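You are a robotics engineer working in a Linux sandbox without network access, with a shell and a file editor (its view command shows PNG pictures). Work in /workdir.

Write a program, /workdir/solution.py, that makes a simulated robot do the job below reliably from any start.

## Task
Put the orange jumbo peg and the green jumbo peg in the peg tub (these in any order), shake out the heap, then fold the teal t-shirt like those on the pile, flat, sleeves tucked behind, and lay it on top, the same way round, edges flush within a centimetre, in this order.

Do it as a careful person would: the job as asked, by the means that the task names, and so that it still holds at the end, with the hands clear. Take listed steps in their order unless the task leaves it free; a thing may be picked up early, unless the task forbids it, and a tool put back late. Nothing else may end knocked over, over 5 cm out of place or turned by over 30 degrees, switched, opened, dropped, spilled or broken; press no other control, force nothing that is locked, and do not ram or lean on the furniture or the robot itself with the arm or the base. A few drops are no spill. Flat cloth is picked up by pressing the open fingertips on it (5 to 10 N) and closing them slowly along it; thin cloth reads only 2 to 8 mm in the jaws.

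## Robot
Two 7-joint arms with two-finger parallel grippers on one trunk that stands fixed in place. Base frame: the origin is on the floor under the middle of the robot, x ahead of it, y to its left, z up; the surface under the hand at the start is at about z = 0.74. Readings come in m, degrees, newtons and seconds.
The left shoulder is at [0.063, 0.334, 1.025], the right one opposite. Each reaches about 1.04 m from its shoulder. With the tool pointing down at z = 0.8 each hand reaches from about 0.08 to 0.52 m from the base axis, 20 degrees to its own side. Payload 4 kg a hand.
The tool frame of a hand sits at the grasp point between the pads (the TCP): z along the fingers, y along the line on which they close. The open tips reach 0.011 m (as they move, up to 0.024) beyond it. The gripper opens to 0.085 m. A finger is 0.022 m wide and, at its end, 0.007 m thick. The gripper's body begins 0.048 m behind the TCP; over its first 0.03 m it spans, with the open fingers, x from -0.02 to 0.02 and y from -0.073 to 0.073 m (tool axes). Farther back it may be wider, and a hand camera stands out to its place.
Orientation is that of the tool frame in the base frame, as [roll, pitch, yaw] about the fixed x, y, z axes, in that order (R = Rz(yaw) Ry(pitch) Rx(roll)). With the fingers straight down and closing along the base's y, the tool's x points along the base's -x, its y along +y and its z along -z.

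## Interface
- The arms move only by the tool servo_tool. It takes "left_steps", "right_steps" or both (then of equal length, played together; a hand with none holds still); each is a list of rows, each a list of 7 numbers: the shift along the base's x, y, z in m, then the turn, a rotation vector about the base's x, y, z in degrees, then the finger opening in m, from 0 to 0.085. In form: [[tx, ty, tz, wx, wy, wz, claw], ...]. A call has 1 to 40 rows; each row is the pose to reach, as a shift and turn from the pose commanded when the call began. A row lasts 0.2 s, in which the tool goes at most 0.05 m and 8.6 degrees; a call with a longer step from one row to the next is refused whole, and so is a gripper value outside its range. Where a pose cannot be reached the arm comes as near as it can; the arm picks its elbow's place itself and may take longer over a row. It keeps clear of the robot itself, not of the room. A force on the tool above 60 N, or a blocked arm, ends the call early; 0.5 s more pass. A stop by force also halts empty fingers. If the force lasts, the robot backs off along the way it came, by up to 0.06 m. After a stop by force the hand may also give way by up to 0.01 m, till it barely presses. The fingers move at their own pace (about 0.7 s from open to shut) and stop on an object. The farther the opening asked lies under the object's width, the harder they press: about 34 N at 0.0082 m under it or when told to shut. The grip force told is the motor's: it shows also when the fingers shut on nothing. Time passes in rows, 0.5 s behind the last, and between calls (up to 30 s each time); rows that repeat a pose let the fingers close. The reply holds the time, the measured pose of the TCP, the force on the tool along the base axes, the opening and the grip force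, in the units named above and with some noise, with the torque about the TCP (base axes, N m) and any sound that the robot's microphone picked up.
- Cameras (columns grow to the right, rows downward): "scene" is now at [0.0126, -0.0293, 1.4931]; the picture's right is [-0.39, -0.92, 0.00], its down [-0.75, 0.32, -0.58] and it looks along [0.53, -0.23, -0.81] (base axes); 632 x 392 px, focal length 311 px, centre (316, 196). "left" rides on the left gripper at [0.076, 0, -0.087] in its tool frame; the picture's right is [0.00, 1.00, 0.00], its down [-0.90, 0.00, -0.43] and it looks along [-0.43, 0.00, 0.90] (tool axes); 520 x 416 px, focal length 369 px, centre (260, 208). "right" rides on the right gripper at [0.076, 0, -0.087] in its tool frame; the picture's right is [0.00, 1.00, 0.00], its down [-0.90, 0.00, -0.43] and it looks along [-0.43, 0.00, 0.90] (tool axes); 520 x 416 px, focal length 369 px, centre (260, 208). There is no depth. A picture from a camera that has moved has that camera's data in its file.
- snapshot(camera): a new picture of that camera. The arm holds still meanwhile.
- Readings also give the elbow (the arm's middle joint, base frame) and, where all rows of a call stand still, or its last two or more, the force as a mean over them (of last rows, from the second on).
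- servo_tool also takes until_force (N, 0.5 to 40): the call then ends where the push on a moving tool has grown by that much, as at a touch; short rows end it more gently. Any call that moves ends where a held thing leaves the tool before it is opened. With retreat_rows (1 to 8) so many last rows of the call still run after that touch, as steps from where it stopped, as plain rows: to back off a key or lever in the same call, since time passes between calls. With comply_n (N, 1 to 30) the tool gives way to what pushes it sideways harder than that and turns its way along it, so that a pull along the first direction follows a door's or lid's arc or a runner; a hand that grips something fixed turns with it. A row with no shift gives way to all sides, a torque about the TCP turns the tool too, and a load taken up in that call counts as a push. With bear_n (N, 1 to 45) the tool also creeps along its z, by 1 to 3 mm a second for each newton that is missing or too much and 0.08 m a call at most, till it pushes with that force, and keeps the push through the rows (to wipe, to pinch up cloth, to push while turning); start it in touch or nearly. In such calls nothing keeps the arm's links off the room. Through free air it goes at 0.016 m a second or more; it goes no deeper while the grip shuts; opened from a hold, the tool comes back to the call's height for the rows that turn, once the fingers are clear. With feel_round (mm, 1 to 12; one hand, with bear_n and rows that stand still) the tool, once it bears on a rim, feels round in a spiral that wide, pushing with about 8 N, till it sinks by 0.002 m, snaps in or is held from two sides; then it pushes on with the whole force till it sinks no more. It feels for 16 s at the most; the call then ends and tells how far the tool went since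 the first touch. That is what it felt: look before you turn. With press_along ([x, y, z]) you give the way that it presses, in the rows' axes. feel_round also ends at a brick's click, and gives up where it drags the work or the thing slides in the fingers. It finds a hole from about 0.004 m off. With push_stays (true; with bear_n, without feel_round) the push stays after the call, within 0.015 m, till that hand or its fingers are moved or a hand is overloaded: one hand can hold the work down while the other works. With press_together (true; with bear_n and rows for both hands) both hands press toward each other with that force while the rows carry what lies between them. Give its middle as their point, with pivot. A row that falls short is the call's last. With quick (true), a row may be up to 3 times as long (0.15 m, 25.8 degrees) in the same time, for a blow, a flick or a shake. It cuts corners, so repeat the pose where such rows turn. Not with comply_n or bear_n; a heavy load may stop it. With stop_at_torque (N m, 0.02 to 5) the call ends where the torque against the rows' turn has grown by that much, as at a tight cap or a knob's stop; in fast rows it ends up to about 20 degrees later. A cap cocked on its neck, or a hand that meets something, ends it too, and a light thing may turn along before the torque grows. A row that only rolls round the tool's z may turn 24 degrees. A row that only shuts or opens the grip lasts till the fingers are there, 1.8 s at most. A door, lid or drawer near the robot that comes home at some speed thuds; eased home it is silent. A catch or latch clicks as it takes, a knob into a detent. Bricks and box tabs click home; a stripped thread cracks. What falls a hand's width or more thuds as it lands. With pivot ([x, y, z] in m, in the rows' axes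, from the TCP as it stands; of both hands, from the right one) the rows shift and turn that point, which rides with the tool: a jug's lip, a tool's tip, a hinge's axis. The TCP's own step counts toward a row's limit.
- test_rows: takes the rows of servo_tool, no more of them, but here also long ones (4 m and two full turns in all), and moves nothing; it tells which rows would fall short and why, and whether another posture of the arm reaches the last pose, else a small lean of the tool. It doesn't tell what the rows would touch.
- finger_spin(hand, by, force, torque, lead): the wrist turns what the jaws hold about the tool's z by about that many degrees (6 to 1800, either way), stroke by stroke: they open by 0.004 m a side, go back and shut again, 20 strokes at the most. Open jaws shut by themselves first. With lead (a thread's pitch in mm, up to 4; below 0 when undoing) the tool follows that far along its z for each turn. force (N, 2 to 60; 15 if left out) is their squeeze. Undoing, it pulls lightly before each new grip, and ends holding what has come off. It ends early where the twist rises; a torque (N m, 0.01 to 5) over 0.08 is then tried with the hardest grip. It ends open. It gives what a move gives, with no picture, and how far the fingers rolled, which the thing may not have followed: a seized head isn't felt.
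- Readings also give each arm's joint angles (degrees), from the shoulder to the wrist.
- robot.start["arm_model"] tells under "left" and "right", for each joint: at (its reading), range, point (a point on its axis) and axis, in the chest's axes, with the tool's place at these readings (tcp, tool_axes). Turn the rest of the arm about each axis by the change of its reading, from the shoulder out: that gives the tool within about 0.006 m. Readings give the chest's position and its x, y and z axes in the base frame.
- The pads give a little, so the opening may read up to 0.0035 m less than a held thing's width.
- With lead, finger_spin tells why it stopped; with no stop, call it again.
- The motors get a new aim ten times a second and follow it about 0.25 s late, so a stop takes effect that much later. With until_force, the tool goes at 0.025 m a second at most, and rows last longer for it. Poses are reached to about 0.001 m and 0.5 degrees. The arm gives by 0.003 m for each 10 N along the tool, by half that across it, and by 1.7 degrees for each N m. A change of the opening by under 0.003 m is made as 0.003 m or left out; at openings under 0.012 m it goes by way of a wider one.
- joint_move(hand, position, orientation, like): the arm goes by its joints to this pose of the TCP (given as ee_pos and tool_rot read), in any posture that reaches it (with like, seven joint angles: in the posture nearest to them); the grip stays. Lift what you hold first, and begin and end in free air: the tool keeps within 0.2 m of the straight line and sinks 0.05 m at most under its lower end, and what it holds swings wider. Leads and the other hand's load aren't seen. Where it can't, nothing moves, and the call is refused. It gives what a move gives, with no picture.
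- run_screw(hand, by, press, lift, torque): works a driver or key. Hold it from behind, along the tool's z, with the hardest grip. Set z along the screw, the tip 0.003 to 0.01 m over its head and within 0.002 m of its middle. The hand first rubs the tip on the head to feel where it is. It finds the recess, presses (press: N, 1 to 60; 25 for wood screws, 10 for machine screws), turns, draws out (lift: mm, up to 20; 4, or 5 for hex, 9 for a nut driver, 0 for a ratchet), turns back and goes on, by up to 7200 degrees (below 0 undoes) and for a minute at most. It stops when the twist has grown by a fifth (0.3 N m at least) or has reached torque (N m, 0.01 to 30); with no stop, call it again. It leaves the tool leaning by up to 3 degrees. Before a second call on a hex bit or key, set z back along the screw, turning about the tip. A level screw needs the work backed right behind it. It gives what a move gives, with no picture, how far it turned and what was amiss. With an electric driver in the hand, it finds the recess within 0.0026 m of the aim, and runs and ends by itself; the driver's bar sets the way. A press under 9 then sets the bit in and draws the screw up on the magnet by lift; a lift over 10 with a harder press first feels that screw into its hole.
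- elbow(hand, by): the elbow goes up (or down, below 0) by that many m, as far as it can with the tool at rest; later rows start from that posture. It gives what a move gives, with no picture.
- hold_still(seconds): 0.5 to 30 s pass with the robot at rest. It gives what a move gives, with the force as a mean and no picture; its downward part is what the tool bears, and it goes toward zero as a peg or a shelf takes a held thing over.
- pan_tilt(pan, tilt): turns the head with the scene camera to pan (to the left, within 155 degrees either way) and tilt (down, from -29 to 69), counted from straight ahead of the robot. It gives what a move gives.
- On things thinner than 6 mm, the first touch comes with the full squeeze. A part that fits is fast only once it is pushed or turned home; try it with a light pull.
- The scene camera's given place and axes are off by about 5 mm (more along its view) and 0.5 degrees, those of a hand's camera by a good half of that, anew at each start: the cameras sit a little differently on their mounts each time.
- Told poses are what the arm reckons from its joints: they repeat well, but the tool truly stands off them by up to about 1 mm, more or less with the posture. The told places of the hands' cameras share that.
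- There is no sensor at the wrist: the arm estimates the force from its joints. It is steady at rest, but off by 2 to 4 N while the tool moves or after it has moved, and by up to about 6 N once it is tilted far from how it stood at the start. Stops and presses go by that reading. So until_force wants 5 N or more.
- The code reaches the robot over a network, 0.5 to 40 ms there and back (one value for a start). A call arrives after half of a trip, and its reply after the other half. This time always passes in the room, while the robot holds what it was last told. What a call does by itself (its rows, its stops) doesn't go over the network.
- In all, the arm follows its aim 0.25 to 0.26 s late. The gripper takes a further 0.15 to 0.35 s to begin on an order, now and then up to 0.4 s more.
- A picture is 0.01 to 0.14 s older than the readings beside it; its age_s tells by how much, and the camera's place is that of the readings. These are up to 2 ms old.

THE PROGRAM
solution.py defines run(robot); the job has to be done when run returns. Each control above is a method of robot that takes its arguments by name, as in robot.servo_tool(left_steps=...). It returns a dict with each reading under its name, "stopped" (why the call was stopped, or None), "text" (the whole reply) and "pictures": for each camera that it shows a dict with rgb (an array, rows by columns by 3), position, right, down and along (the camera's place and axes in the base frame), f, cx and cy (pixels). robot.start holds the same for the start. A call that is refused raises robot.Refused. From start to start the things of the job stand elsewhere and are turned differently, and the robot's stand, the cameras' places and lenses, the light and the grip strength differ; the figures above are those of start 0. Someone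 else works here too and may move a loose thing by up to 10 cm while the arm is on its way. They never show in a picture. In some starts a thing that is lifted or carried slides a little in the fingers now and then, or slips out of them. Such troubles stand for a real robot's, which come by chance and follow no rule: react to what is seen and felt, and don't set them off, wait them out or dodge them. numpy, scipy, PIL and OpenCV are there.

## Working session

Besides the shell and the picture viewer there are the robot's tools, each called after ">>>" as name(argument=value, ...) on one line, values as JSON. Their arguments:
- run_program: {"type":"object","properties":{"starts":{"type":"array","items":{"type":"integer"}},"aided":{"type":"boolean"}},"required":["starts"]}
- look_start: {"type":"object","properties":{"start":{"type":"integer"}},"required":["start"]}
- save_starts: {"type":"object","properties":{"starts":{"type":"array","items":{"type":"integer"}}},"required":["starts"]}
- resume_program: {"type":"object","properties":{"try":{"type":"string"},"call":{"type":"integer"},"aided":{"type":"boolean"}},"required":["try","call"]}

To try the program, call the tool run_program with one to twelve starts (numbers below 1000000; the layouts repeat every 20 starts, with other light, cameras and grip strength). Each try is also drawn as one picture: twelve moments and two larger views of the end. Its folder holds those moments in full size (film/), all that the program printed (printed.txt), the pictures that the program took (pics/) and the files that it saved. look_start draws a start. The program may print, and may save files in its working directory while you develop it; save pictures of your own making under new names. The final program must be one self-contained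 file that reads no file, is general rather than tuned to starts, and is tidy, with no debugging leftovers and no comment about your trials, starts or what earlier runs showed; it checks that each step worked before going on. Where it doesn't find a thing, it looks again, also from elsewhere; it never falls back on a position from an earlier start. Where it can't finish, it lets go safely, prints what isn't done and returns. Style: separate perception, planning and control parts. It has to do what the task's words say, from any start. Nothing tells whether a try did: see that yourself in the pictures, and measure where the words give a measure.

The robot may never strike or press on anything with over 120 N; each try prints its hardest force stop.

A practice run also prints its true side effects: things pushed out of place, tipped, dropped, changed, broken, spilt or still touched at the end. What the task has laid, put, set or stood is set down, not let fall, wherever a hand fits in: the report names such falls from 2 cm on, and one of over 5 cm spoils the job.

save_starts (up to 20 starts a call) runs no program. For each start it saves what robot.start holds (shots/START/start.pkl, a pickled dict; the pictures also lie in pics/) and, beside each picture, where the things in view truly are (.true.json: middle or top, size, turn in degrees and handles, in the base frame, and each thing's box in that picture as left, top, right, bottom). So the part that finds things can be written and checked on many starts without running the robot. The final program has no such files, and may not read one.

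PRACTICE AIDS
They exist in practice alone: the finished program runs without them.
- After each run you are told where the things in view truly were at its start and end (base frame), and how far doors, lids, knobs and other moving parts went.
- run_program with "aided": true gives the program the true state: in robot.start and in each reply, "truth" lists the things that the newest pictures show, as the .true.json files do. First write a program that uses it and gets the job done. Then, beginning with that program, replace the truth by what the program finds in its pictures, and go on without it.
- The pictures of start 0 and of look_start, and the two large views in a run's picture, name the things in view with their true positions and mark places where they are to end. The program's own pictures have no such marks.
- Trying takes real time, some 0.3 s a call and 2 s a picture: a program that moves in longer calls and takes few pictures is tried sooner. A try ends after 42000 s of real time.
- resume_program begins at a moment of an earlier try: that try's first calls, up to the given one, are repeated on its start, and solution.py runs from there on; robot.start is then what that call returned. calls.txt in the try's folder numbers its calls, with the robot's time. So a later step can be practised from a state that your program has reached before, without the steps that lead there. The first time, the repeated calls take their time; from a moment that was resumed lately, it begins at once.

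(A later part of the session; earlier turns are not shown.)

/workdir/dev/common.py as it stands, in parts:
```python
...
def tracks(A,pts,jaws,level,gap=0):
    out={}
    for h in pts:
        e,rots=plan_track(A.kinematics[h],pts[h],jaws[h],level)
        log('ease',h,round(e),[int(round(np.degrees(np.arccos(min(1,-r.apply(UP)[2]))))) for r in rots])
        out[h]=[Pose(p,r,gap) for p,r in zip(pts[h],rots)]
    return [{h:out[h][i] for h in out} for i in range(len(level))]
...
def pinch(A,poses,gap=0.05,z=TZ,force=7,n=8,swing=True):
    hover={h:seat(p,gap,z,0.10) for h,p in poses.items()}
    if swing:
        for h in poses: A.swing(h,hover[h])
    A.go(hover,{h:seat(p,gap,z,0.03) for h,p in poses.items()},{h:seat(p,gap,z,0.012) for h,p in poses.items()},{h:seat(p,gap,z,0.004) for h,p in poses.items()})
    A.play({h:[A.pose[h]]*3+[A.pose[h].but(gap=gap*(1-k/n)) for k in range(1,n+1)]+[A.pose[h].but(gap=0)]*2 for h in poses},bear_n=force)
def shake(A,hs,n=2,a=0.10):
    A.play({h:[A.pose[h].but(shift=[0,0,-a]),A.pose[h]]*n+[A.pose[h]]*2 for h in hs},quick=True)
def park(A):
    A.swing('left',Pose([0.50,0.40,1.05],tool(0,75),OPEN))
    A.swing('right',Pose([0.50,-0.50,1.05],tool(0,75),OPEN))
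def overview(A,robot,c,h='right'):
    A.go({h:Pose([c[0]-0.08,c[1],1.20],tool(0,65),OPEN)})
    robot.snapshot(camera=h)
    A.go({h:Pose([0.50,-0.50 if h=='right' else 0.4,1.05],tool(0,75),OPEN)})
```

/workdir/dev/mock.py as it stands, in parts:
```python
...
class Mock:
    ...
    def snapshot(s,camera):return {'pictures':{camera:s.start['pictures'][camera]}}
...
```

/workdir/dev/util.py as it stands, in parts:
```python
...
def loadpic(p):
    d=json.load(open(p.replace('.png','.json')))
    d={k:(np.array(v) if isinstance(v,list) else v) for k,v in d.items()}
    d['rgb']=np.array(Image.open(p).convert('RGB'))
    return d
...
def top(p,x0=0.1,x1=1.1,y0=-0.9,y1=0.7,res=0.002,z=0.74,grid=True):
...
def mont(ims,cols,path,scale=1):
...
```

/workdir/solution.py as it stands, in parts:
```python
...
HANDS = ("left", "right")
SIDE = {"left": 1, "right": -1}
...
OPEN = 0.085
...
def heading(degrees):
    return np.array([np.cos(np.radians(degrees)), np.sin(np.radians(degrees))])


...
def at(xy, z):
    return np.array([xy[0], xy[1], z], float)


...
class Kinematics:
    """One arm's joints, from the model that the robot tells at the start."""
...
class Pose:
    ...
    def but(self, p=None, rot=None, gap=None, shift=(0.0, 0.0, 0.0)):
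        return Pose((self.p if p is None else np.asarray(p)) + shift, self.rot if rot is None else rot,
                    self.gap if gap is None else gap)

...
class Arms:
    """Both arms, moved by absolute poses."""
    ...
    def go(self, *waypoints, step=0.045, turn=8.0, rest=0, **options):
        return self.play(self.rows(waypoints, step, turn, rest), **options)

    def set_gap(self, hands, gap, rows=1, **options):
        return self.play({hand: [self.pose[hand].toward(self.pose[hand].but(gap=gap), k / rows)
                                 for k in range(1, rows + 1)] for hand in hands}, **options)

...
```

```bash
cd /workdir; cat src/40_control.py dev/hooks.py dev/common.py dev/mk.sh dev/util.py dev/show.py
```

```text
# ---------------------------------------------------------------- control

class Pose:
    """Where a hand is to be: tool place, tool turn and finger opening."""

    def __init__(self, p, rot, gap):
        self.p, self.rot, self.gap = np.array(p, float), rot, float(gap)

    def but(self, p=None, rot=None, gap=None, shift=(0.0, 0.0, 0.0)):
        return Pose((self.p if p is None else np.asarray(p)) + shift, self.rot if rot is None else rot,
                    self.gap if gap is None else gap)

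    def toward(self, other, share):
        turn = (other.rot * self.rot.inv()).as_rotvec()
        return Pose(self.p + share * (other.p - self.p), Rotation.from_rotvec(share * turn) * self.rot,
                    self.gap + share * (other.gap - self.gap))

    def angle_to(self, other):
        return float(np.degrees((other.rot * self.rot.inv()).magnitude()))

    @property
    def ahead(self):
        return self.rot.apply(UP)


class Arms:
    """Both arms, moved by absolute poses."""

    def __init__(self, robot, kinematics):
        self.robot, self.kinematics = robot, kinematics
        self.reply = robot.start
        self.pose = {}
        for hand in HANDS:
            gap = 0.0 if self.reply[hand + "_grasp_force"] > 3 else min(OPEN, self.gap(hand))
            self.pose[hand] = self.measured(hand, gap)

    def measured(self, hand, gap):
        rot = Rotation.from_euler("xyz", self.reply[hand + "_tool_rot"], degrees=True)
        return Pose(self.reply[hand + "_ee_pos"], rot, gap)

    def gap(self, hand):
        return self.reply[hand + "_finger_gap"]

    def force(self, hand):
        return np.array(self.reply[hand + "_contact_force"])

    def joints(self, hand):
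        return np.radians(self.reply[hand + "_joint angles"])

    def play(self, rows, **options):
        """Run lists of poses, one per hand. Returns why the robot stopped early, or None."""
        count = max(len(r) for r in rows.values())
        rows = {hand: r + [r[-1]] * (count - len(r)) for hand, r in rows.items()}
        for first in range(0, count, 40):
            steps = {}
            for hand, poses in rows.items():
                now = self.pose[hand]
                steps[hand + "_steps"] = [
                    [*(pose.p - now.p).tolist(), *(pose.rot * now.rot.inv()).as_rotvec(degrees=True).tolist(),
                     float(np.clip(pose.gap, 0.0, OPEN))] for pose in poses[first:first + 40]]
            self.reply = self.robot.servo_tool(**steps, **options)
            trouble = self.reply["stopped"]
            for hand, poses in rows.items():
                aim = poses[first:first + 40][-1]
                there = self.measured(hand, aim.gap)
                miss = np.linalg.norm(there.p - aim.p)
                if "out of reach" in self.reply["text"] and (miss > 0.006 or aim.angle_to(there) > 4):
                    trouble = trouble or "out of reach"
                self.pose[hand] = there if trouble or "bear_n" in options or miss > 0.004 else aim
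            if trouble:
                return trouble
        return None

    def rows(self, waypoints, step=0.045, turn=8.0, rest=0):
        """Rows through waypoints, each a dict of hand: pose; the hands reach each waypoint together."""
        rows = {hand: [] for point in waypoints for hand in point}
        now = {hand: self.pose[hand] for hand in rows}
        for point in waypoints:
            goal = {**now, **point}
            count = int(np.ceil(max(max(np.linalg.norm(goal[h].p - now[h].p) / step,
                                        goal[h].angle_to(now[h]) / turn, 1.0) for h in rows)))
            for hand in rows:
                rows[hand] += [now[hand].toward(goal[hand], k / count) for k in range(1, count + 1)]
            now = goal
        return {hand: r + [r[-1]] * rest for hand, r in rows.items()}

    def go(self, *waypoints, step=0.045, turn=8.0, rest=0, **options):
        return self.play(self.rows(waypoints, step, turn, rest), **options)

    def set_gap(self, hands, gap, rows=1, **options):
        return self.play({hand: [self.pose[hand].toward(self.pose[hand].but(gap=gap), k / rows)
                                 for k in range(1, rows + 1)] for hand in hands}, **options)

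    def swing(self, hand, pose):
        """Go by the joints, into the elbow-up posture for the pose."""
        q = self.kinematics[hand].posture(pose.p, pose.rot)
        like = {} if q is None else {"like": np.degrees(q).tolist()}
        self.reply = self.robot.joint_move(hand=hand, position=pose.p.tolist(),
                                           orientation=pose.rot.as_euler("xyz", degrees=True).tolist(), **like)
        self.pose[hand] = self.measured(hand, self.pose[hand].gap)

    def turn_head(self, pan, tilt):
        self.reply = self.robot.pan_tilt(pan=float(pan), tilt=float(tilt))



# ================= DEV ONLY =================
import time as _time, traceback as _tb
np.set_printoptions(precision=3,suppress=True,linewidth=200)
def log(*a):
    with open('log.txt','a') as f: f.write(' '.join(str(x) for x in a)+'\n')
class Spy:
    def __init__(s,r): s.r=r;s.start=r.start;s.Refused=r.Refused;s.n=0;s.t=_time.time();s.truth=r.start.get('truth')
    def shirt(s):
        for t in s.truth or []:
            if 'teal' in t['name']: return t
    def __getattr__(s,name):
        f=getattr(s.r,name)
        def g(**k):
            try: rep=f(**k)
            except s.Refused as e:
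                log('REFUSED',name,str(e)[:300]);raise
            s.n+=1
            if rep.get('truth'): s.truth=rep['truth']
            if name=='snapshot':
                t=s.shirt()
                log(f'#{s.n} snap',k['camera'],*(['own',np.array(t['own_corners']).ravel(),'neck',t['neck'],'open',t['lies_open'],'top',t['top_z']] if t and rep.get('truth') else []))
            elif 'time' in rep:
                hs=[h for h in HANDS if h+'_steps' in k or k.get('hand')==h]
                o={a:b for a,b in k.items() if not a.endswith('_steps') and a not in('position','orientation','like','hand')}
                n=len(k.get('left_steps') or k.get('right_steps') or [])
                log(f'#{s.n}',name[:5],n,o or '',f"t={rep['time']} real={_time.time()-s.t:.0f}",('STOP '+rep['stopped'][:110]) if rep['stopped'] else '',*[l[:160] for l in rep['text'].split('\n') if 'reach' in l or 'sound' in l or 'heard' in l])
                for h in hs: log('     ',h[0],np.array(rep[h+'_ee_pos']),'F',rep[h+'_contact_force'],'gap',rep[h+'_finger_gap'],rep[h+'_grasp_force'],'q',np.array(rep[h+'_joint angles']).round().astype(int))
            return rep
        return g
def dev(fn):
    def run(robot):
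        try: fn(Spy(robot))
        except Exception: log(_tb.format_exc());print('EXC',_tb.format_exc()[-300:])
    return run
TZ=0.74
def tracks(A,pts,jaws,level,gap=0):
    out={}
    for h in pts:
        e,rots=plan_track(A.kinematics[h],pts[h],jaws[h],level)
        log('ease',h,round(e),[int(round(np.degrees(np.arccos(min(1,-r.apply(UP)[2]))))) for r in rots])
        out[h]=[Pose(p,r,gap) for p,r in zip(pts[h],rots)]
    return [{h:out[h][i] for h in out} for i in range(len(level))]
def seat(pose,gap,z,clear):
    a=pose.ahead;x=pose.rot.apply([1,0,0])
    tip=at(pose.p,z+0.011*abs(x[2])+clear)
    return Pose(tip-a*tip_reach(gap),pose.rot,gap)
def pinch(A,poses,gap=0.05,z=TZ,force=7,n=8,swing=True):
    hover={h:seat(p,gap,z,0.10) for h,p in poses.items()}
    if swing:
        for h in poses: A.swing(h,hover[h])
    A.go(hover,{h:seat(p,gap,z,0.03) for h,p in poses.items()},{h:seat(p,gap,z,0.012) for h,p in poses.items()},{h:seat(p,gap,z,0.004) for h,p in poses.items()})
    A.play({h:[A.pose[h]]*3+[A.pose[h].but(gap=gap*(1-k/n)) for k in range(1,n+1)]+[A.pose[h].but(gap=0)]*2 for h in poses},bear_n=force)
def shake(A,hs,n=2,a=0.10):
    A.play({h:[A.pose[h].but(shift=[0,0,-a]),A.pose[h]]*n+[A.pose[h]]*2 for h in hs},quick=True)
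def park(A):
    A.swing('left',Pose([0.50,0.40,1.05],tool(0,75),OPEN))
    A.swing('right',Pose([0.50,-0.50,1.05],tool(0,75),OPEN))
def overview(A,robot,c,h='right'):
    A.go({h:Pose([c[0]-0.08,c[1],1.20],tool(0,65),OPEN)})
    robot.snapshot(camera=h)
    A.go({h:Pose([0.50,-0.50 if h=='right' else 0.4,1.05],tool(0,75),OPEN)})
#!/bin/bash
# mk.sh exp.py : build solution.py = src + dev hooks + experiment
cd /workdir; cat src/*.py dev/hooks.py $1 > solution.py; python3 -m py_compile solution.py
import numpy as np, cv2, json, pickle, glob, os
from PIL import Image
np.set_printoptions(precision=3,suppress=True,linewidth=200)
def loadpic(p):
    d=json.load(open(p.replace('.png','.json')))
    d={k:(np.array(v) if isinstance(v,list) else v) for k,v in d.items()}
    d['rgb']=np.array(Image.open(p).convert('RGB'))
    return d
def proj(p,X):
    D=np.asarray(X)-p['position']
    z=D@p['along']
    return np.stack([p['cx']+p['f']*(D@p['right'])/z,p['cy']+p['f']*(D@p['down'])/z],-1),z
def top(p,x0=0.1,x1=1.1,y0=-0.9,y1=0.7,res=0.002,z=0.74,grid=True):
    xs=np.arange(x1,x0,-res);ys=np.arange(y1,y0,-res)
    X,Y=np.meshgrid(xs,ys,indexing='ij')
    uv,d=proj(p,np.stack([X,Y,np.full_like(X,z)],-1))
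    uv[d<0]=-1
    im=cv2.remap(p['rgb'],uv[...,0].astype('f4')-.5,uv[...,1].astype('f4')-.5,cv2.INTER_CUBIC)
    if grid:
        for x in np.arange(np.ceil(x0*10)/10,x1,0.1):
            r=int(round((x1-x)/res));im[min(r,len(xs)-1),::4]=255;cv2.putText(im,f'{x:.1f}',(0,r),0,.4,(255,255,0))
        for y in np.arange(np.ceil(y0*10)/10,y1,0.1):
            c=int(round((y1-y)/res));im[::4,min(c,len(ys)-1)]=255;cv2.putText(im,f'{y:.1f}',(c,10),0,.4,(255,255,0))
    return im
def mont(ims,cols,path,scale=1):
    ims=[cv2.resize(i,None,fx=scale,fy=scale,interpolation=cv2.INTER_AREA if scale<1 else cv2.INTER_CUBIC) if scale!=1 else i for i in ims]
    h=max(i.shape[0] for i in ims);w=max(i.shape[1] for i in ims)
    rows=(len(ims)+cols-1)//cols
    W=np.zeros((h*rows,w*cols,3),'u1')
    for k,i in enumerate(ims):
        if i.ndim==2:i=np.dstack([i]*3)
        W[(k//cols)*h:(k//cols)*h+i.shape[0],(k%cols)*w:(k%cols)*w+i.shape[1]]=i
    Image.fromarray(W).save(path)
import sys
from util import *
# usage: show.py cols scale run:pattern ...
cols=int(sys.argv[1]);sc=float(sys.argv[2]);ims=[]
for a in sys.argv[3:]:
    r,pat=a.split(':')
    for d in sorted(glob.glob(f'/workdir/runs/{r}')):
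        rng=None
        if '@' in pat: p,rng=pat.split('@')
        else: p=pat
        fs=sorted(glob.glob(f'{d}/{p}.*g' if '/' in p else f'{d}/pics/{p}.png'))
        if rng: fs=eval(f'fs[{rng}]'.replace(';',':')); fs=fs if isinstance(fs,list) else [fs]
        for f in fs:
            im=np.array(Image.open(f).convert('RGB'))
            cv2.putText(im,d.split('start')[-1]+' '+os.path.basename(f)[:-4],(4,20),0,.7,(255,255,0),2)
            ims.append(im)
mont(ims,cols,'/workdir/view/a.png',sc)
```

```bash
cd /workdir; cat dev/e.py | tail -50; cat dev/mock.py; ls runs; ls runs/009_start19 runs/009_start19/pics; cat runs/009_start19/log.txt | head -60; ls shots/0 shots/0/pics
```

```text
TZ=0.74
def tracks(A,pts,jaws,level,gap=0):
    out={}
    for h in pts:
        e,rots=plan_track(A.kinematics[h],pts[h],jaws[h],level)
        log('ease',h,round(e),[int(round(np.degrees(np.arccos(min(1,-r.apply(UP)[2]))))) for r in rots])
        out[h]=[Pose(p,r,gap) for p,r in zip(pts[h],rots)]
    return [{h:out[h][i] for h in out} for i in range(len(level))]
def seat(pose,gap,z,clear):
    a=pose.ahead;x=pose.rot.apply([1,0,0])
    tip=at(pose.p,z+0.011*abs(x[2])+clear)
    return Pose(tip-a*tip_reach(gap),pose.rot,gap)
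def pinch(A,poses,gap=0.05,z=TZ,force=7,n=8,swing=True):
    hover={h:seat(p,gap,z,0.10) for h,p in poses.items()}
    if swing:
        for h in poses: A.swing(h,hover[h])
    A.go(hover,{h:seat(p,gap,z,0.03) for h,p in poses.items()},{h:seat(p,gap,z,0.012) for h,p in poses.items()},{h:seat(p,gap,z,0.004) for h,p in poses.items()})
    A.play({h:[A.pose[h]]*3+[A.pose[h].but(gap=gap*(1-k/n)) for k in range(1,n+1)]+[A.pose[h].but(gap=0)]*2 for h in poses},bear_n=force)
def shake(A,hs,n=2,a=0.10):
    A.play({h:[A.pose[h].but(shift=[0,0,-a]),A.pose[h]]*n+[A.pose[h]]*2 for h in hs},quick=True)
def park(A):
    A.swing('left',Pose([0.50,0.40,1.05],tool(0,75),OPEN))
    A.swing('right',Pose([0.50,-0.50,1.05],tool(0,75),OPEN))
def overview(A,robot,c,h='right'):
    A.go({h:Pose([c[0]-0.08,c[1],1.20],tool(0,65),OPEN)})
    robot.snapshot(camera=h)
    A.go({h:Pose([0.50,-0.50 if h=='right' else 0.4,1.05],tool(0,75),OPEN)})
@dev
def run(robot):
    K={h:Kinematics(robot.start,h) for h in HANDS};A=Arms(robot,K)
    S={'right':np.array([0.622,0.036]),'left':np.array([0.372,0.026])}
    J={'right':180+28+90,'left':180-28+90}
    phi0=bearing(S['left']-S['right']);d=0.127
    def pair(c,phi,z,d=d): return {h:at(np.array(c)+SIDE[h]*d*heading(phi),z) for h in HANDS}
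    W=[{h:at(S[h],0.765) for h in HANDS},pair((0.5,0.02),175,0.86),pair((0.52,-0.08),140,1.08),pair((0.62,-0.16),90,1.20),pair((0.76,-0.16),90,1.18),pair((0.76,-0.16),90,1.125),pair((0.70,-0.16),90,1.10),pair((0.52,-0.16),90,0.93),pair((0.36,-0.16),90,0.78),pair((0.34,-0.16),90,0.775)]
    phis=[None,175,140,90,90,90,90,90,90,90]
    T=tracks(A,{h:[w[h] for w in W] for h in HANDS},{h:[J[h] if p is None else J[h]+p-180 for p in phis] for h in HANDS},[1]+[0]*9)
    pinch(A,T[0],gap=0.04,n=5)
    A.go(T[1],T[2],T[3]);robot.snapshot(camera='scene')
    shake(A,HANDS,a=0.08);robot.snapshot(camera='scene')
    A.go(*T[4:7],step=0.035);robot.snapshot(camera='scene')
    A.go(*T[7:],step=0.035);robot.snapshot(camera='scene')
    A.set_gap(HANDS,0.04)
    A.go({h:A.pose[h].but(shift=[-0.02,0.0,0.05]) for h in HANDS},{h:A.pose[h].but(shift=[0,0.0,0.15],gap=OPEN) for h in HANDS})
    park(A);robot.snapshot(camera='scene');overview(A,robot,(0.53,-0.16))
"""mock.py [start] : dry-run solution.py on a kinematic robot (no cloth)"""
import sys,pickle,runpy,os,numpy as np,copy
os.chdir('/tmp');
if os.path.exists('log.txt'):os.remove('log.txt')
G=runpy.run_path('/workdir/solution.py');R=G['Rotation']
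def segd(a,b,c,d):
    t=np.linspace(0,1,12)[:,None];return np.linalg.norm((a+t*(b-a))[:,None]-(c+t*(d-c))[None],axis=2).min()
class Mock:
    class Refused(Exception):pass
    def __init__(s,n):
        s.start=pickle.load(open(f'/workdir/shots/{n}/start.pkl','rb'));s.s=copy.deepcopy(s.start)
        s.K={h:G['Kinematics'](s.start,h) for h in G['HANDS']};s.P={h:(np.array(s.s[h+'_ee_pos']),G['tool'](0,90)) for h in s.K};s.s['text']=''
        for h in s.K:s.s[h+'_tool_rot']=s.P[h][1].as_euler('xyz',degrees=True).tolist()
    def put(s,h,p,r,g=None):
        s.P[h]=(p,r);s.s[h+'_ee_pos']=p.tolist();s.s[h+'_tool_rot']=r.as_euler('xyz',degrees=True).tolist()
        if g is not None:s.s[h+'_finger_gap']=max(g,0.003)
        q=s.K[h].posture(p,r)
        if q is not None:s.s[h+'_joint angles']=np.degrees(q).tolist()
        return s.K[h].ease(p,r)
    def clear(s):
        C={}
        for h in s.K:
            x,_,P,_=s.K[h].forward(np.radians(s.s[h+'_joint angles']));C[h]=[P[1],P[3],P[5],x]
        return min(segd(C['left'][i],C['left'][i+1],C['right'][j],C['right'][j+1]) for i in range(3) for j in range(3))
    def servo_tool(s,**k):
        hs=[h for h in s.K if h+'_steps' in k];P0=dict(s.P);n=len(k[hs[0]+'_steps']);e=99;c=9;m=3 if k.get('quick') else 1
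        assert n<=40
        for i in range(n):
            for h in hs:
                row=k[h+'_steps'][i];p=P0[h][0]+row[:3];r=R.from_rotvec(row[3:6],degrees=True)*P0[h][1]
                assert np.linalg.norm(p-s.P[h][0])<=0.05*m and np.degrees((r*s.P[h][1].inv()).magnitude())<=8.6*m and 0<=row[6]<=0.085,(h,i,row)
                e=min(e,s.put(h,p,r,row[6]))
            c=min(c,s.clear())
        s.s['time']=round(s.s['time']+0.2*n+.5,1)
        if e<6 or c<0.17:print('t',s.s['time'],'rows',n,'ease',round(e),'clear',round(c,3),{h:np.round(s.P[h][0],3) for h in hs})
        return dict(s.s)
    def joint_move(s,hand,position,orientation,like=None):
        e=s.put(hand,np.array(position),R.from_euler('xyz',orientation,degrees=True));c=s.clear()
        if e<6 or c<0.17:print('jm',hand,position,'ease',round(e),'clear',round(c,3))
        return dict(s.s)
    def pan_tilt(s,**k):return dict(s.s)
    def hold_still(s,**k):return dict(s.s)
    def snapshot(s,camera):return {'pictures':{camera:s.start['pictures'][camera]}}
m=Mock(int(sys.argv[1]) if len(sys.argv)>1 else 19);G['run'](m);print('mock done',m.s['time'])
002_start8
003_start18
003_start4
003_start8
003_start9
004_start18
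004_start4
004_start8
004_start9
005_start14
005_start18
005_start19
005_start4
005_start8
005_start9
006_start19
007_start19
008_start19
009_start19
runs/009_start19:
calls.txt
film
film.png
log.txt
pics
printed.txt
solution.py

runs/009_start19/pics:
117_scene.json
117_scene.png
119_scene.json
119_scene.png
121_scene.json
121_scene.png
123_scene.json
123_scene.png
129_scene.json
129_scene.png
131_right.json
131_right.png
ease left 16 [0, 0, 0, 25, 40, 35, 25, 0, 0, 0]
ease right 8 [0, 0, 0, 15, 30, 25, 10, 0, 0, 0]
#1 joint 0  t=174.6 real=2 
      l [0.372 0.026 0.862] F [0.4, 0.0, 0.2] gap 0.0401 0.1 q [ 44  30  -1 104   1  46 -17]
#2 joint 0  t=178.7 real=5 
      r [0.622 0.036 0.862] F [-0.6, 0.5, 0.3] gap 0.0851 0.1 q [33 60 -1 42  1 78 -5]
#3 servo 5  t=180.2 real=10 
      l [0.372 0.027 0.766] F [-0.9, -1.2, 1.6] gap 0.0401 0.0 q [ 43  41  -1 108   1  31 -17]
      r [0.623 0.036 0.765] F [-0.1, 0.1, 0.2] gap 0.0401 0.1 q [33 65 -1 48  1 67 -5]
#4 servo 10 {'bear_n': 7} t=189.1 real=90 
      l [0.373 0.025 0.767] F [0.6, -0.8, 6.6] gap 0.0072 5.8 q [ 43  40  -1 108   1  31 -17]
      r [0.624 0.036 0.766] F [0.8, -0.1, 6.6] gap 0.0065 3.1 q [33 66 -1 48  1 67 -5]
#5 servo 17  t=193.2 real=132 
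      l [ 0.619 -0.032  1.196] F [1.6, -1.0, -1.3] gap 0.0032 30.5 q [ 26  36 -20  36  15  85  80]
      r [ 0.618 -0.287  1.194] F [-1.0, 1.8, -0.2] gap 0.0036 30.5 q [ 13  25  18  49  -9  92 -61]
#6 snap scene own [ 0.61  -0.022  0.828  0.577 -0.277  0.808  0.63  -0.345  1.084  0.645  0.019  1.088] neck [0.646, -0.168, 1.149] open 0.15 top 1.191
#7 servo 6 {'quick': True} t=195.8 real=157 
      l [ 0.619 -0.032  1.197] F [-1.2, -0.8, -1.2] gap 0.0032 30.6 q [ 26  36 -20  36  15  85  80]
      r [ 0.618 -0.287  1.194] F [-0.8, 1.4, -1.0] gap 0.0036 30.9 q [ 12  25  17  49  -9  92 -61]
#8 snap scene own [ 0.591 -0.026  0.829  0.586 -0.278  0.808  0.63  -0.346  1.084  0.647  0.018  1.088] neck [0.646, -0.167, 1.15] open 0.15 top 1.191
#9 servo 9  t=198.3 real=182 
      l [ 0.699 -0.032  1.097] F [1.1, 0.1, -0.8] gap 0.0032 31.0 q [ 24  45 -18  37  16  74  83]
      r [ 0.7   -0.287  1.099] F [-0.6, 0.7, -0.7] gap 0.0036 30.9 q [  9  41  16  38 -11  92 -61]
#10 snap scene own [ 0.742 -0.03   0.742  0.728 -0.293  0.743  0.719 -0.344  0.987  0.723  0.029  0.991] neck [0.727, -0.167, 1.052] open 0.2 top 1.091
#11 servo 16  t=202.1 real=220 
      l [ 0.34  -0.032  0.773] F [1.3, -1.5, 4.5] gap 0.0032 30.7 q [ 42  42 -15 104  19  36  49]
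      r [ 0.339 -0.287  0.775] F [-0.8, 1.8, 0.0] gap 0.0036 31.1 q [ 14  30   7 137 -16  13 -54]
#12 snap scene own [ 0.67  -0.008  0.742  0.678 -0.291  0.744  0.43  -0.33   0.741  0.421  0.035  0.762] neck [0.367, -0.167, 0.746] open 0.76 top 0.771
#13 servo 1  t=203.4 real=234 
      l [ 0.339 -0.031  0.772] F [0.5, 0.9, 0.0] gap 0.0405 0.0 q [ 42  43 -16 104  18  36  50]
      r [ 0.34  -0.287  0.775] F [-1.1, 0.3, -0.4] gap 0.0405 0.0 q [ 15  30   8 137 -15  14 -55]
#14 servo 5  t=205.7 real=241 
      l [ 0.339 -0.032  0.921] F [-0.9, -0.6, 1.2] gap 0.0847 0.0 q [ 39  28 -19  95  11  58  56]
      r [ 0.34  -0.287  0.925] F [-0.5, 1.6, -0.3] gap 0.0851 0.0 q [ 25   6  19 126  -3  48 -67]
#15 joint 0  t=208.7 real=243 
      l [0.5  0.4  1.05] F [-2.3, -0.8, -1.0] gap 0.0847 0.1 q [-11   9   1  98  -4  58  13]
#16 joint 0  t=214.2 real=246 
      r [ 0.5  -0.5   1.05] F [-0.2, 0.4, -1.7] gap 0.0851 0.0 q [-25  13   1  93  -8  61  28]
#17 snap scene own [ 0.67  -0.008  0.742  0.678 -0.291  0.744  0.432 -0.331  0.741  0.422  0.036  0.762] neck [0.375, -0.163, 0.746] open 0.76 top 0.771
#18 servo 9  t=216.7 real=249 
      r [ 0.45 -0.16  1.2 ] F [-1.9, -1.0, -1.0] gap 0.0851 0.0 q [  7   0 -26  83  14  76 -34]
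#19 snap right own [ 0.67  -0.008  0.742  0.678 -0.291  0.744  0.432 -0.331  0.741  0.422  0.036  0.762] neck [0.375, -0.163, 0.746] open 0.76 top 0.771
#20 servo 9  t=219.8 real=251 
      r [ 0.5   -0.499  1.051] F [-1.2, 0.3, -0.3] gap 0.0851 0.1 q [-23  13   3  93  -8  61  29]
shots/0:
pics
start.pkl

shots/0/pics:
000_left.json
000_left.png
000_left.true.json
000_right.json
000_right.png
000_right.true.json
000_scene.json
000_scene.png
000_scene.true.json
```

View /workdir/start0/pics/000_scene.png

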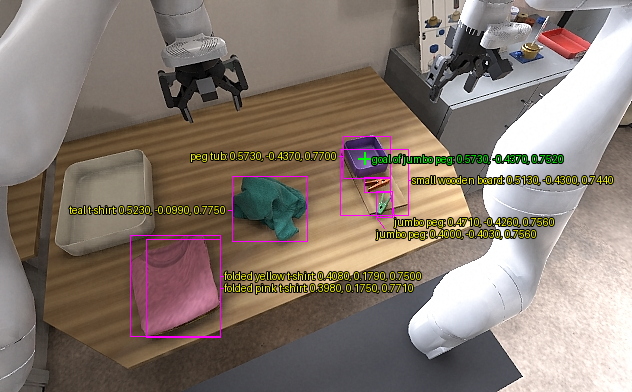

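```bash
cd /workdir/dev; python3 show.py 3 0.9 '009_start19:*' ; cat ../shots/0/pics/000_scene.true.json
```

```text
{"time_s": 0.0, "things": [{"name": "jumbo peg", "centre": [0.471, -0.426, 0.756], "size": [0.077, 0.028, 0.017], "yaw": -91.0, "tilt": 0, "foot_top_z": [0.748, 0.765], "box": [364, 177, 390, 192]}, {"name": "peg tub", "top": [0.573, -0.437, 0.752], "size": [0.104, 0.119], "yaw": -96.0}, {"name": "jumbo peg", "centre": [0.4, -0.403, 0.756], "size": [0.077, 0.028, 0.017], "yaw": 130.0, "tilt": 0, "foot_top_z": [0.748, 0.765], "box": [376, 191, 392, 217]}, {"name": "teal t-shirt", "centre": [0.523, -0.099, 0.775], "corners": [[0.404, -0.106, 0.751], [0.495, -0.205, 0.742], [0.616, -0.101, 0.747], [0.532, 0.004, 0.747]], "top_z": 0.857, "own_corners": [[0.567, -0.107, 0.741], [0.517, -0.126, 0.742], [0.408, -0.109, 0.741], [0.563, -0.042, 0.741]], "lies_open": 0.18, "neck": [0.494, -0.099, 0.796], "box": [232, 176, 307, 241]}, {"name": "small wooden board", "centre": [0.513, -0.43, 0.744], "size": [0.12, 0.26, 0.008], "yaw": -96.0, "tilt": 0, "foot_top_z": [0.74, 0.748], "box": [340, 149, 408, 215]}, {"name": "peg tub", "centre": [0.573, -0.437, 0.77], "size": [0.11, 0.125, 0.045], "yaw": -96.0, "tilt": 0, "foot_top_z": [0.748, 0.793], "box": [343, 136, 390, 178]}, {"name": "folded pink t-shirt", "centre": [0.398, 0.175, 0.771], "size": [0.189, 0.229, 0.021], "yaw": -88.0, "tilt": 0, "foot_top_z": [0.761, 0.782], "box": [130, 235, 220, 336]}, {"name": "folded yellow t-shirt", "centre": [0.408, 0.179, 0.75], "size": [0.189, 0.229, 0.021], "yaw": -89.0, "tilt": 0, "foot_top_z": [0.738, 0.762], "box": [146, 239, 220, 337]}]}
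```

View /workdir/view/a.png

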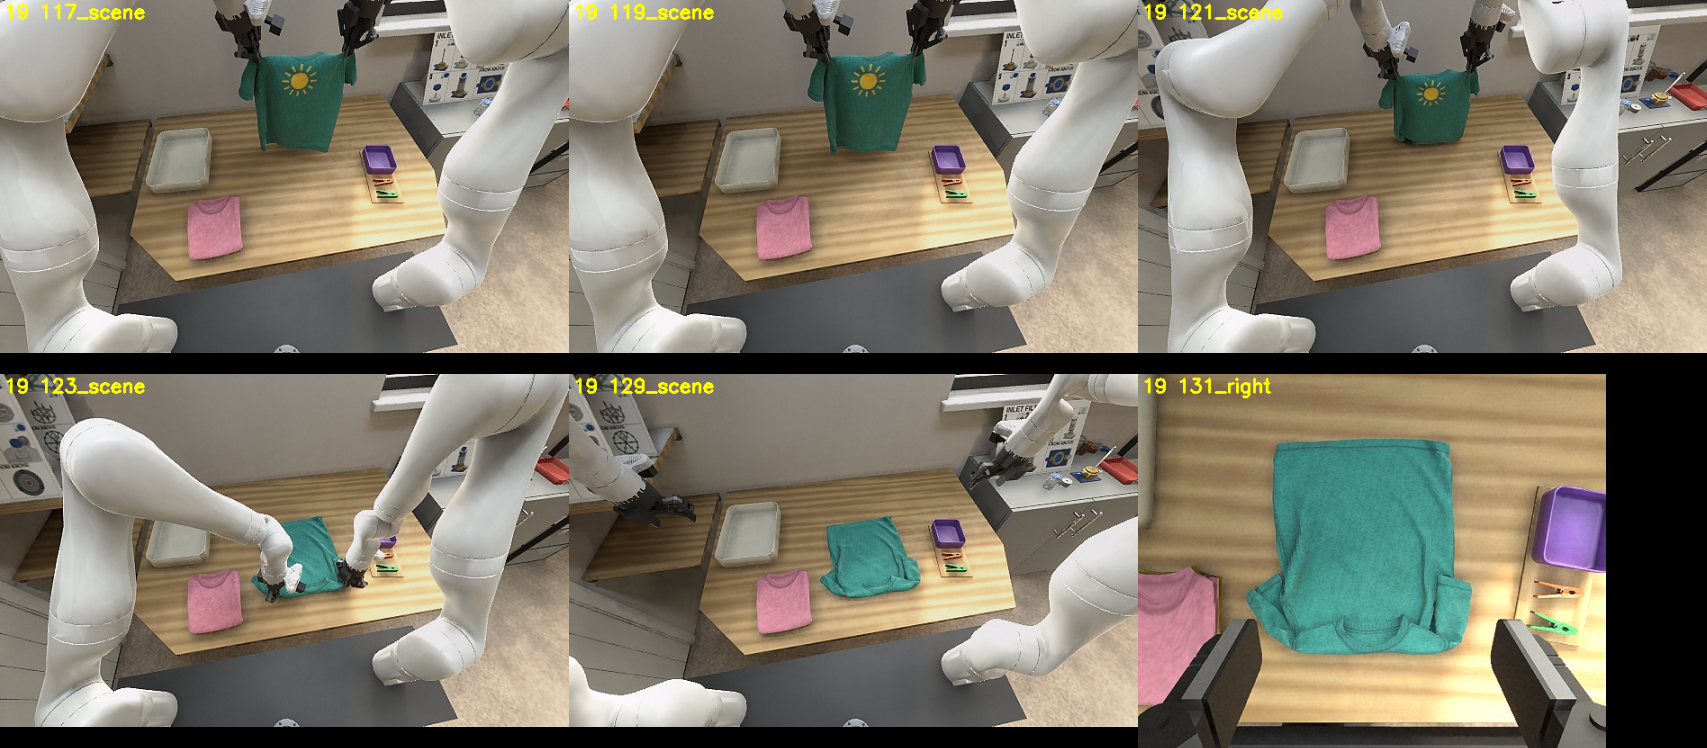

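```bash
cd /workdir; tail -3 runs/009_start19/calls.txt; cat > dev/tv.py <<'EOF'
"""tv.py cols x0 x1 y0 y1 res run:pic ... : rectified top views with grid -> view/a.png"""
import sys
from util import *
cols=int(sys.argv[1]);x0,x1,y0,y1,res=map(float,sys.argv[2:7]);ims=[]
for a in sys.argv[7:]:
    r,pat=a.split(':');z=0.745
    if '=' in pat: pat,z=pat.split('=');z=float(z)
    rng=None
    if '@' in pat: pat,rng=pat.split('@')
    for d in sorted(glob.glob(f'/workdir/runs/{r}')):
        fs=sorted(glob.glob(f'{d}/pics/{pat}.png'))
        if rng: fs=eval(f'fs[{rng}]'.replace(';',':')); fs=fs if isinstance(fs,list) else [fs]
        for f in fs:
            im=top(loadpic(f),x0,x1,y0,y1,res,z)
            cv2.putText(im,d.split('start')[-1]+' '+os.path.basename(f)[:-4],(30,im.shape[0]-6),0,.5,(255,255,0),1)
            ims.append(im)
mont(ims,cols,'/workdir/view/a.png')
EOF
cat > dev/x.py <<'EOF'
@dev
def run(robot):
    K={h:Kinematics(robot.start,h) for h in HANDS};A=Arms(robot,K)
    S={'left':np.array([0.655,-0.018]),'right':np.array([0.663,-0.281])}
    d=0.142
    def pair(c,z,d=d): return {h:at(np.array(c)+SIDE[h]*d*heading(90),z) for h in HANDS}
    W=[{h:at(S[h],0.765) for h in HANDS},pair((0.62,-0.15),0.88,0.133),pair((0.5,-0.16),1.1),pair((0.45,-0.16),1.27),pair((0.33,-0.16),1.20),pair((0.33,-0.16),1.16),pair((0.40,-0.16),1.13),pair((0.56,-0.16),0.95),pair((0.74,-0.16),0.785),pair((0.78,-0.16),0.775)]
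    T=tracks(A,{h:[w[h] for w in W] for h in HANDS},{h:[90]*10 for h in HANDS},[1]+[0]*9)
    pinch(A,T[0],gap=0.04,n=5)
    A.go(T[1],T[2],T[3]);robot.snapshot(camera='scene')
    shake(A,HANDS,a=0.08);robot.snapshot(camera='scene')
    A.go(*T[4:7],step=0.035)
    A.go(*T[7:],step=0.035);robot.snapshot(camera='scene')
    A.set_gap(HANDS,0.04)
    A.go({h:A.pose[h].but(shift=[0.01,0.0,0.05]) for h in HANDS},{h:A.pose[h].but(shift=[0,0.0,0.15],gap=OPEN) for h in HANDS})
    park(A);robot.snapshot(camera='scene');overview(A,robot,(0.55,-0.16))
EOF
cat > dev/mk.sh <<'EOF'
#!/bin/bash
# mk.sh : build solution.py = src + dev hooks + helpers + experiment
cd /workdir; cat src/*.py dev/hooks.py dev/common.py dev/x.py > solution.py; python3 -m py_compile solution.py
EOF
dev/mk.sh; python3 dev/mock.py 19; grep ease /tmp/log.txt
```

```text
102 216.7 s servo_tool
103 216.7 s snapshot
104 219.8 s servo_tool
t 7.3 rows 14 ease 3 clear 0.262 {'left': array([ 0.45 , -0.018,  1.27 ]), 'right': array([ 0.45 , -0.302,  1.27 ])}
t 15.0 rows 16 ease 3 clear 0.281 {'left': array([ 0.78 , -0.018,  0.775]), 'right': array([ 0.78 , -0.302,  0.775])}
t 19.5 rows 9 ease 0 clear 0.541 {'right': array([ 0.47, -0.16,  1.2 ])}
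t 21.8 rows 9 ease 0 clear 0.578 {'right': array([ 0.5 , -0.5 ,  1.05])}
mock done 21.8
ease left 15 [0, 0, 0, 20, 5, 0, 0, 0, 15, 20]
ease right 16 [0, 0, 0, 40, 15, 15, 30, 0, 0, 5]
```

>>> resume_program(try="009_start19", call=104, aided=true)

```text
start 19: the program ran to its end; ended at 262 s after 19 calls; force stops 0; side effects: none; picture: runs/010_start19/film.png
truly, at the start (base frame, m): jumbo peg middle [0.431, -0.474, 0.756], turned -95.0 degrees; peg tub top [0.531, -0.491, 0.752], turned -100.0 degrees; jumbo peg middle [0.373, -0.464, 0.756], turned -106.0 degrees; teal t-shirt middle [0.451, -0.097, 0.772], its own corners (two of the hem, then the upper outer ends) [[0.455, -0.176, 0.741], [0.446, -0.104, 0.741], [0.549, -0.048, 0.741], [0.374, -0.152, 0.741]], the middle of its top edge [0.473, -0.013, 0.745], 20% lying open; folded pink t-shirt middle [0.357, 0.179, 0.771], turned -88.0 degrees; peg tub middle [0.531, -0.491, 0.77], turned -100.0 degrees; folded yellow t-shirt middle [0.367, 0.182, 0.75], turned -89.0 degrees; small wooden board middle [0.472, -0.481, 0.744], turned -100.0 degrees
truly, at the end (base frame, m): jumbo peg middle [0.431, -0.474, 0.756], turned -95.0 degrees; peg tub top [0.531, -0.491, 0.752], turned -100.0 degrees; jumbo peg middle [0.373, -0.464, 0.756], turned -106.0 degrees; teal t-shirt middle [0.583, -0.157, 0.745], its own corners (two of the hem, then the upper outer ends) [[0.795, -0.04, 0.753], [0.796, -0.315, 0.743], [0.5, -0.347, 0.741], [0.531, 0.036, 0.748]], the middle of its top edge [0.391, -0.154, 0.742], 89% lying open; peg tub middle [0.531, -0.491, 0.77], turned -100.0 degrees; small wooden board middle [0.472, -0.481, 0.744], turned -100.0 degrees; washing tray middle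 [0.675, 0.316, 0.77], turned -92.0 degrees; folded pink t-shirt middle [0.357, 0.179, 0.771], turned -88.0 degrees; leaflet middle [0.694, 0.732, 1.193], turned -90.0 degrees; folded yellow t-shirt middle [0.367, 0.182, 0.75], turned -89.0 degrees
```

```bash
cd /workdir/dev; python3 show.py 3 0.9 '010_start19:*'; grep -v '^ ' ../runs/010_start19/log.txt | cut -c1-200; grep -A2 '#5\|#11' ../runs/010_start19/log.txt
```

```text
ease left 15 [0, 0, 0, 20, 5, 0, 0, 0, 15, 20]
ease right 16 [0, 0, 0, 40, 15, 15, 30, 0, 0, 5]
#1 joint 0  t=224.5 real=3 
#2 joint 0  t=227.6 real=5 
#3 servo 5  t=229.2 real=9 
#4 servo 10 {'bear_n': 7} t=233.1 real=41 
#5 servo 14  t=236.4 real=68 
#6 snap scene own [ 0.46  -0.021  1.249  0.474 -0.302  1.256  0.467 -0.318  0.906  0.43   0.034  0.971] neck [0.432, -0.16, 0.862] open 0.17 top 1.272
#7 servo 6 {'quick': True} t=239.0 real=88 
#8 snap scene own [ 0.46  -0.021  1.25   0.474 -0.301  1.255  0.468 -0.321  0.906  0.433  0.034  0.973] neck [0.433, -0.159, 0.862] open 0.16 top 1.272
#9 servo 9  t=241.4 real=107 
#10 servo 16  t=245.1 real=139 
#11 snap scene own [ 0.793 -0.023  0.765  0.796 -0.301  0.753  0.5   -0.346  0.741  0.529  0.036  0.748] neck [0.391, -0.154, 0.742] open 0.89 top 0.776
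#12 servo 1  t=247.3 real=155 
#13 servo 5  t=248.9 real=158 
#14 joint 0  t=252.9 real=161 
#15 joint 0  t=256.7 real=163 
#16 snap scene own [ 0.795 -0.04   0.753  0.796 -0.315  0.743  0.5   -0.347  0.741  0.531  0.036  0.748] neck [0.391, -0.154, 0.742] open 0.89 top 0.771
#17 servo 9  t=259.1 real=165 
#18 snap right own [ 0.795 -0.04   0.753  0.796 -0.315  0.743  0.5   -0.347  0.741  0.531  0.036  0.748] neck [0.391, -0.154, 0.742] open 0.89 top 0.771
#19 servo 9  t=262.3 real=167 
#5 servo 14  t=236.4 real=68 
      l [ 0.448 -0.017  1.262] F [0.9, -5.8, -1.0] gap 0.004 30.5 q [ 41  18  -1  48   0  95 -42]
      r [ 0.449 -0.302  1.265] F [-0.7, 6.1, -2.1] gap 0.0032 30.8 q [  4 -16   0  92  -1  64  -3]
--
#11 snap scene own [ 0.793 -0.023  0.765  0.796 -0.301  0.753  0.5   -0.346  0.741  0.529  0.036  0.748] neck [0.391, -0.154, 0.742] open 0.89 top 0.776
#12 servo 1  t=247.3 real=155 
      l [ 0.778 -0.023  0.777] F [-0.6, -1.9, -0.8] gap 0.0401 0.0 q [ 26  70  -2  38   1  51 -26]
```

View /workdir/view/a.png

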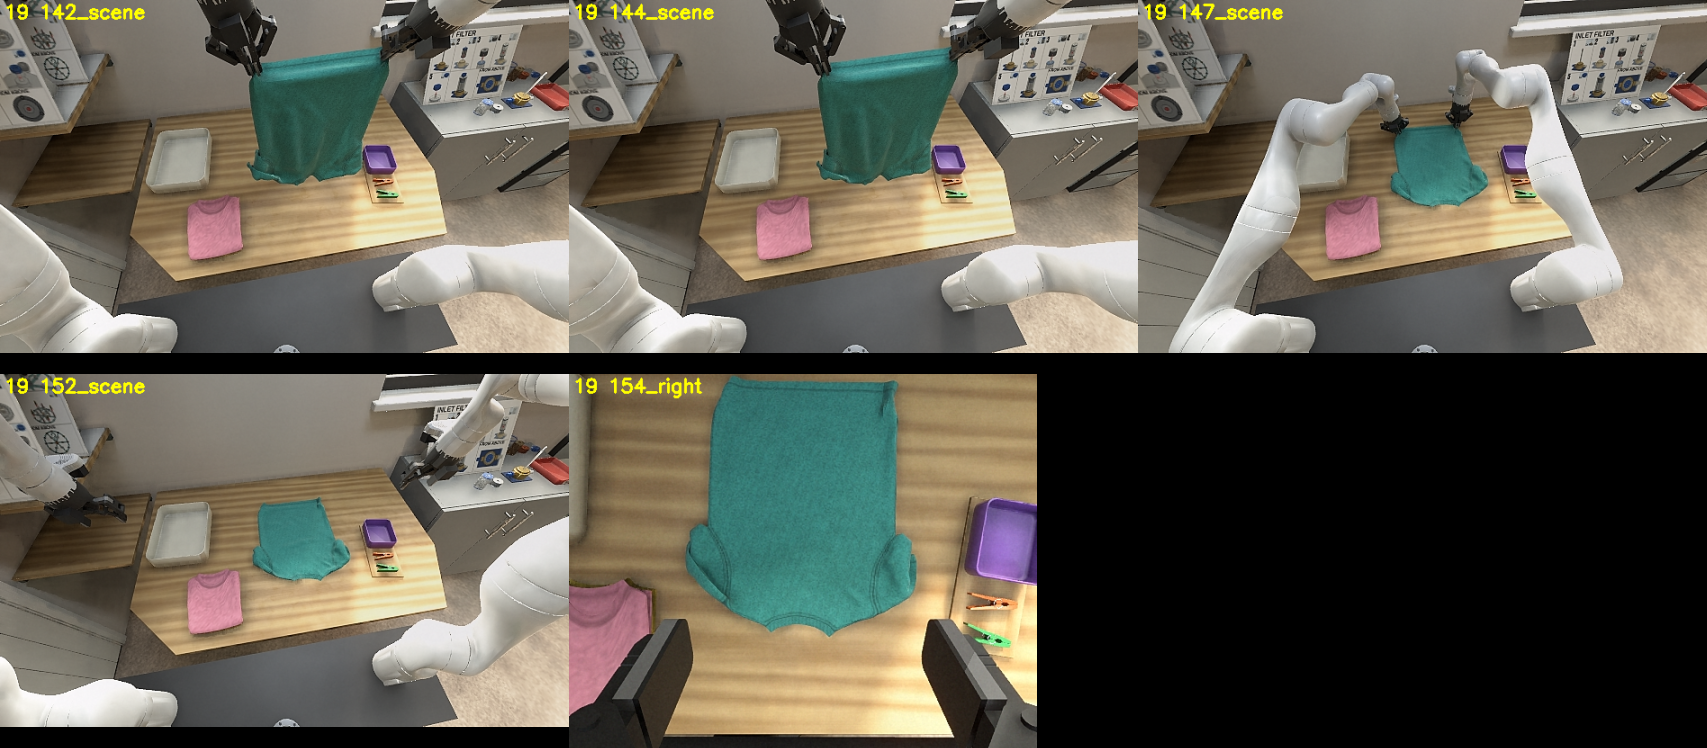

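```bash
cd /workdir/dev; python3 tv.py 1 0.25 0.87 -0.5 0.35 0.0008 '010_start19:*right'; tail -2 ../runs/010_start19/calls.txt
```

```text
122 259.2 s snapshot
123 262.3 s servo_tool
```

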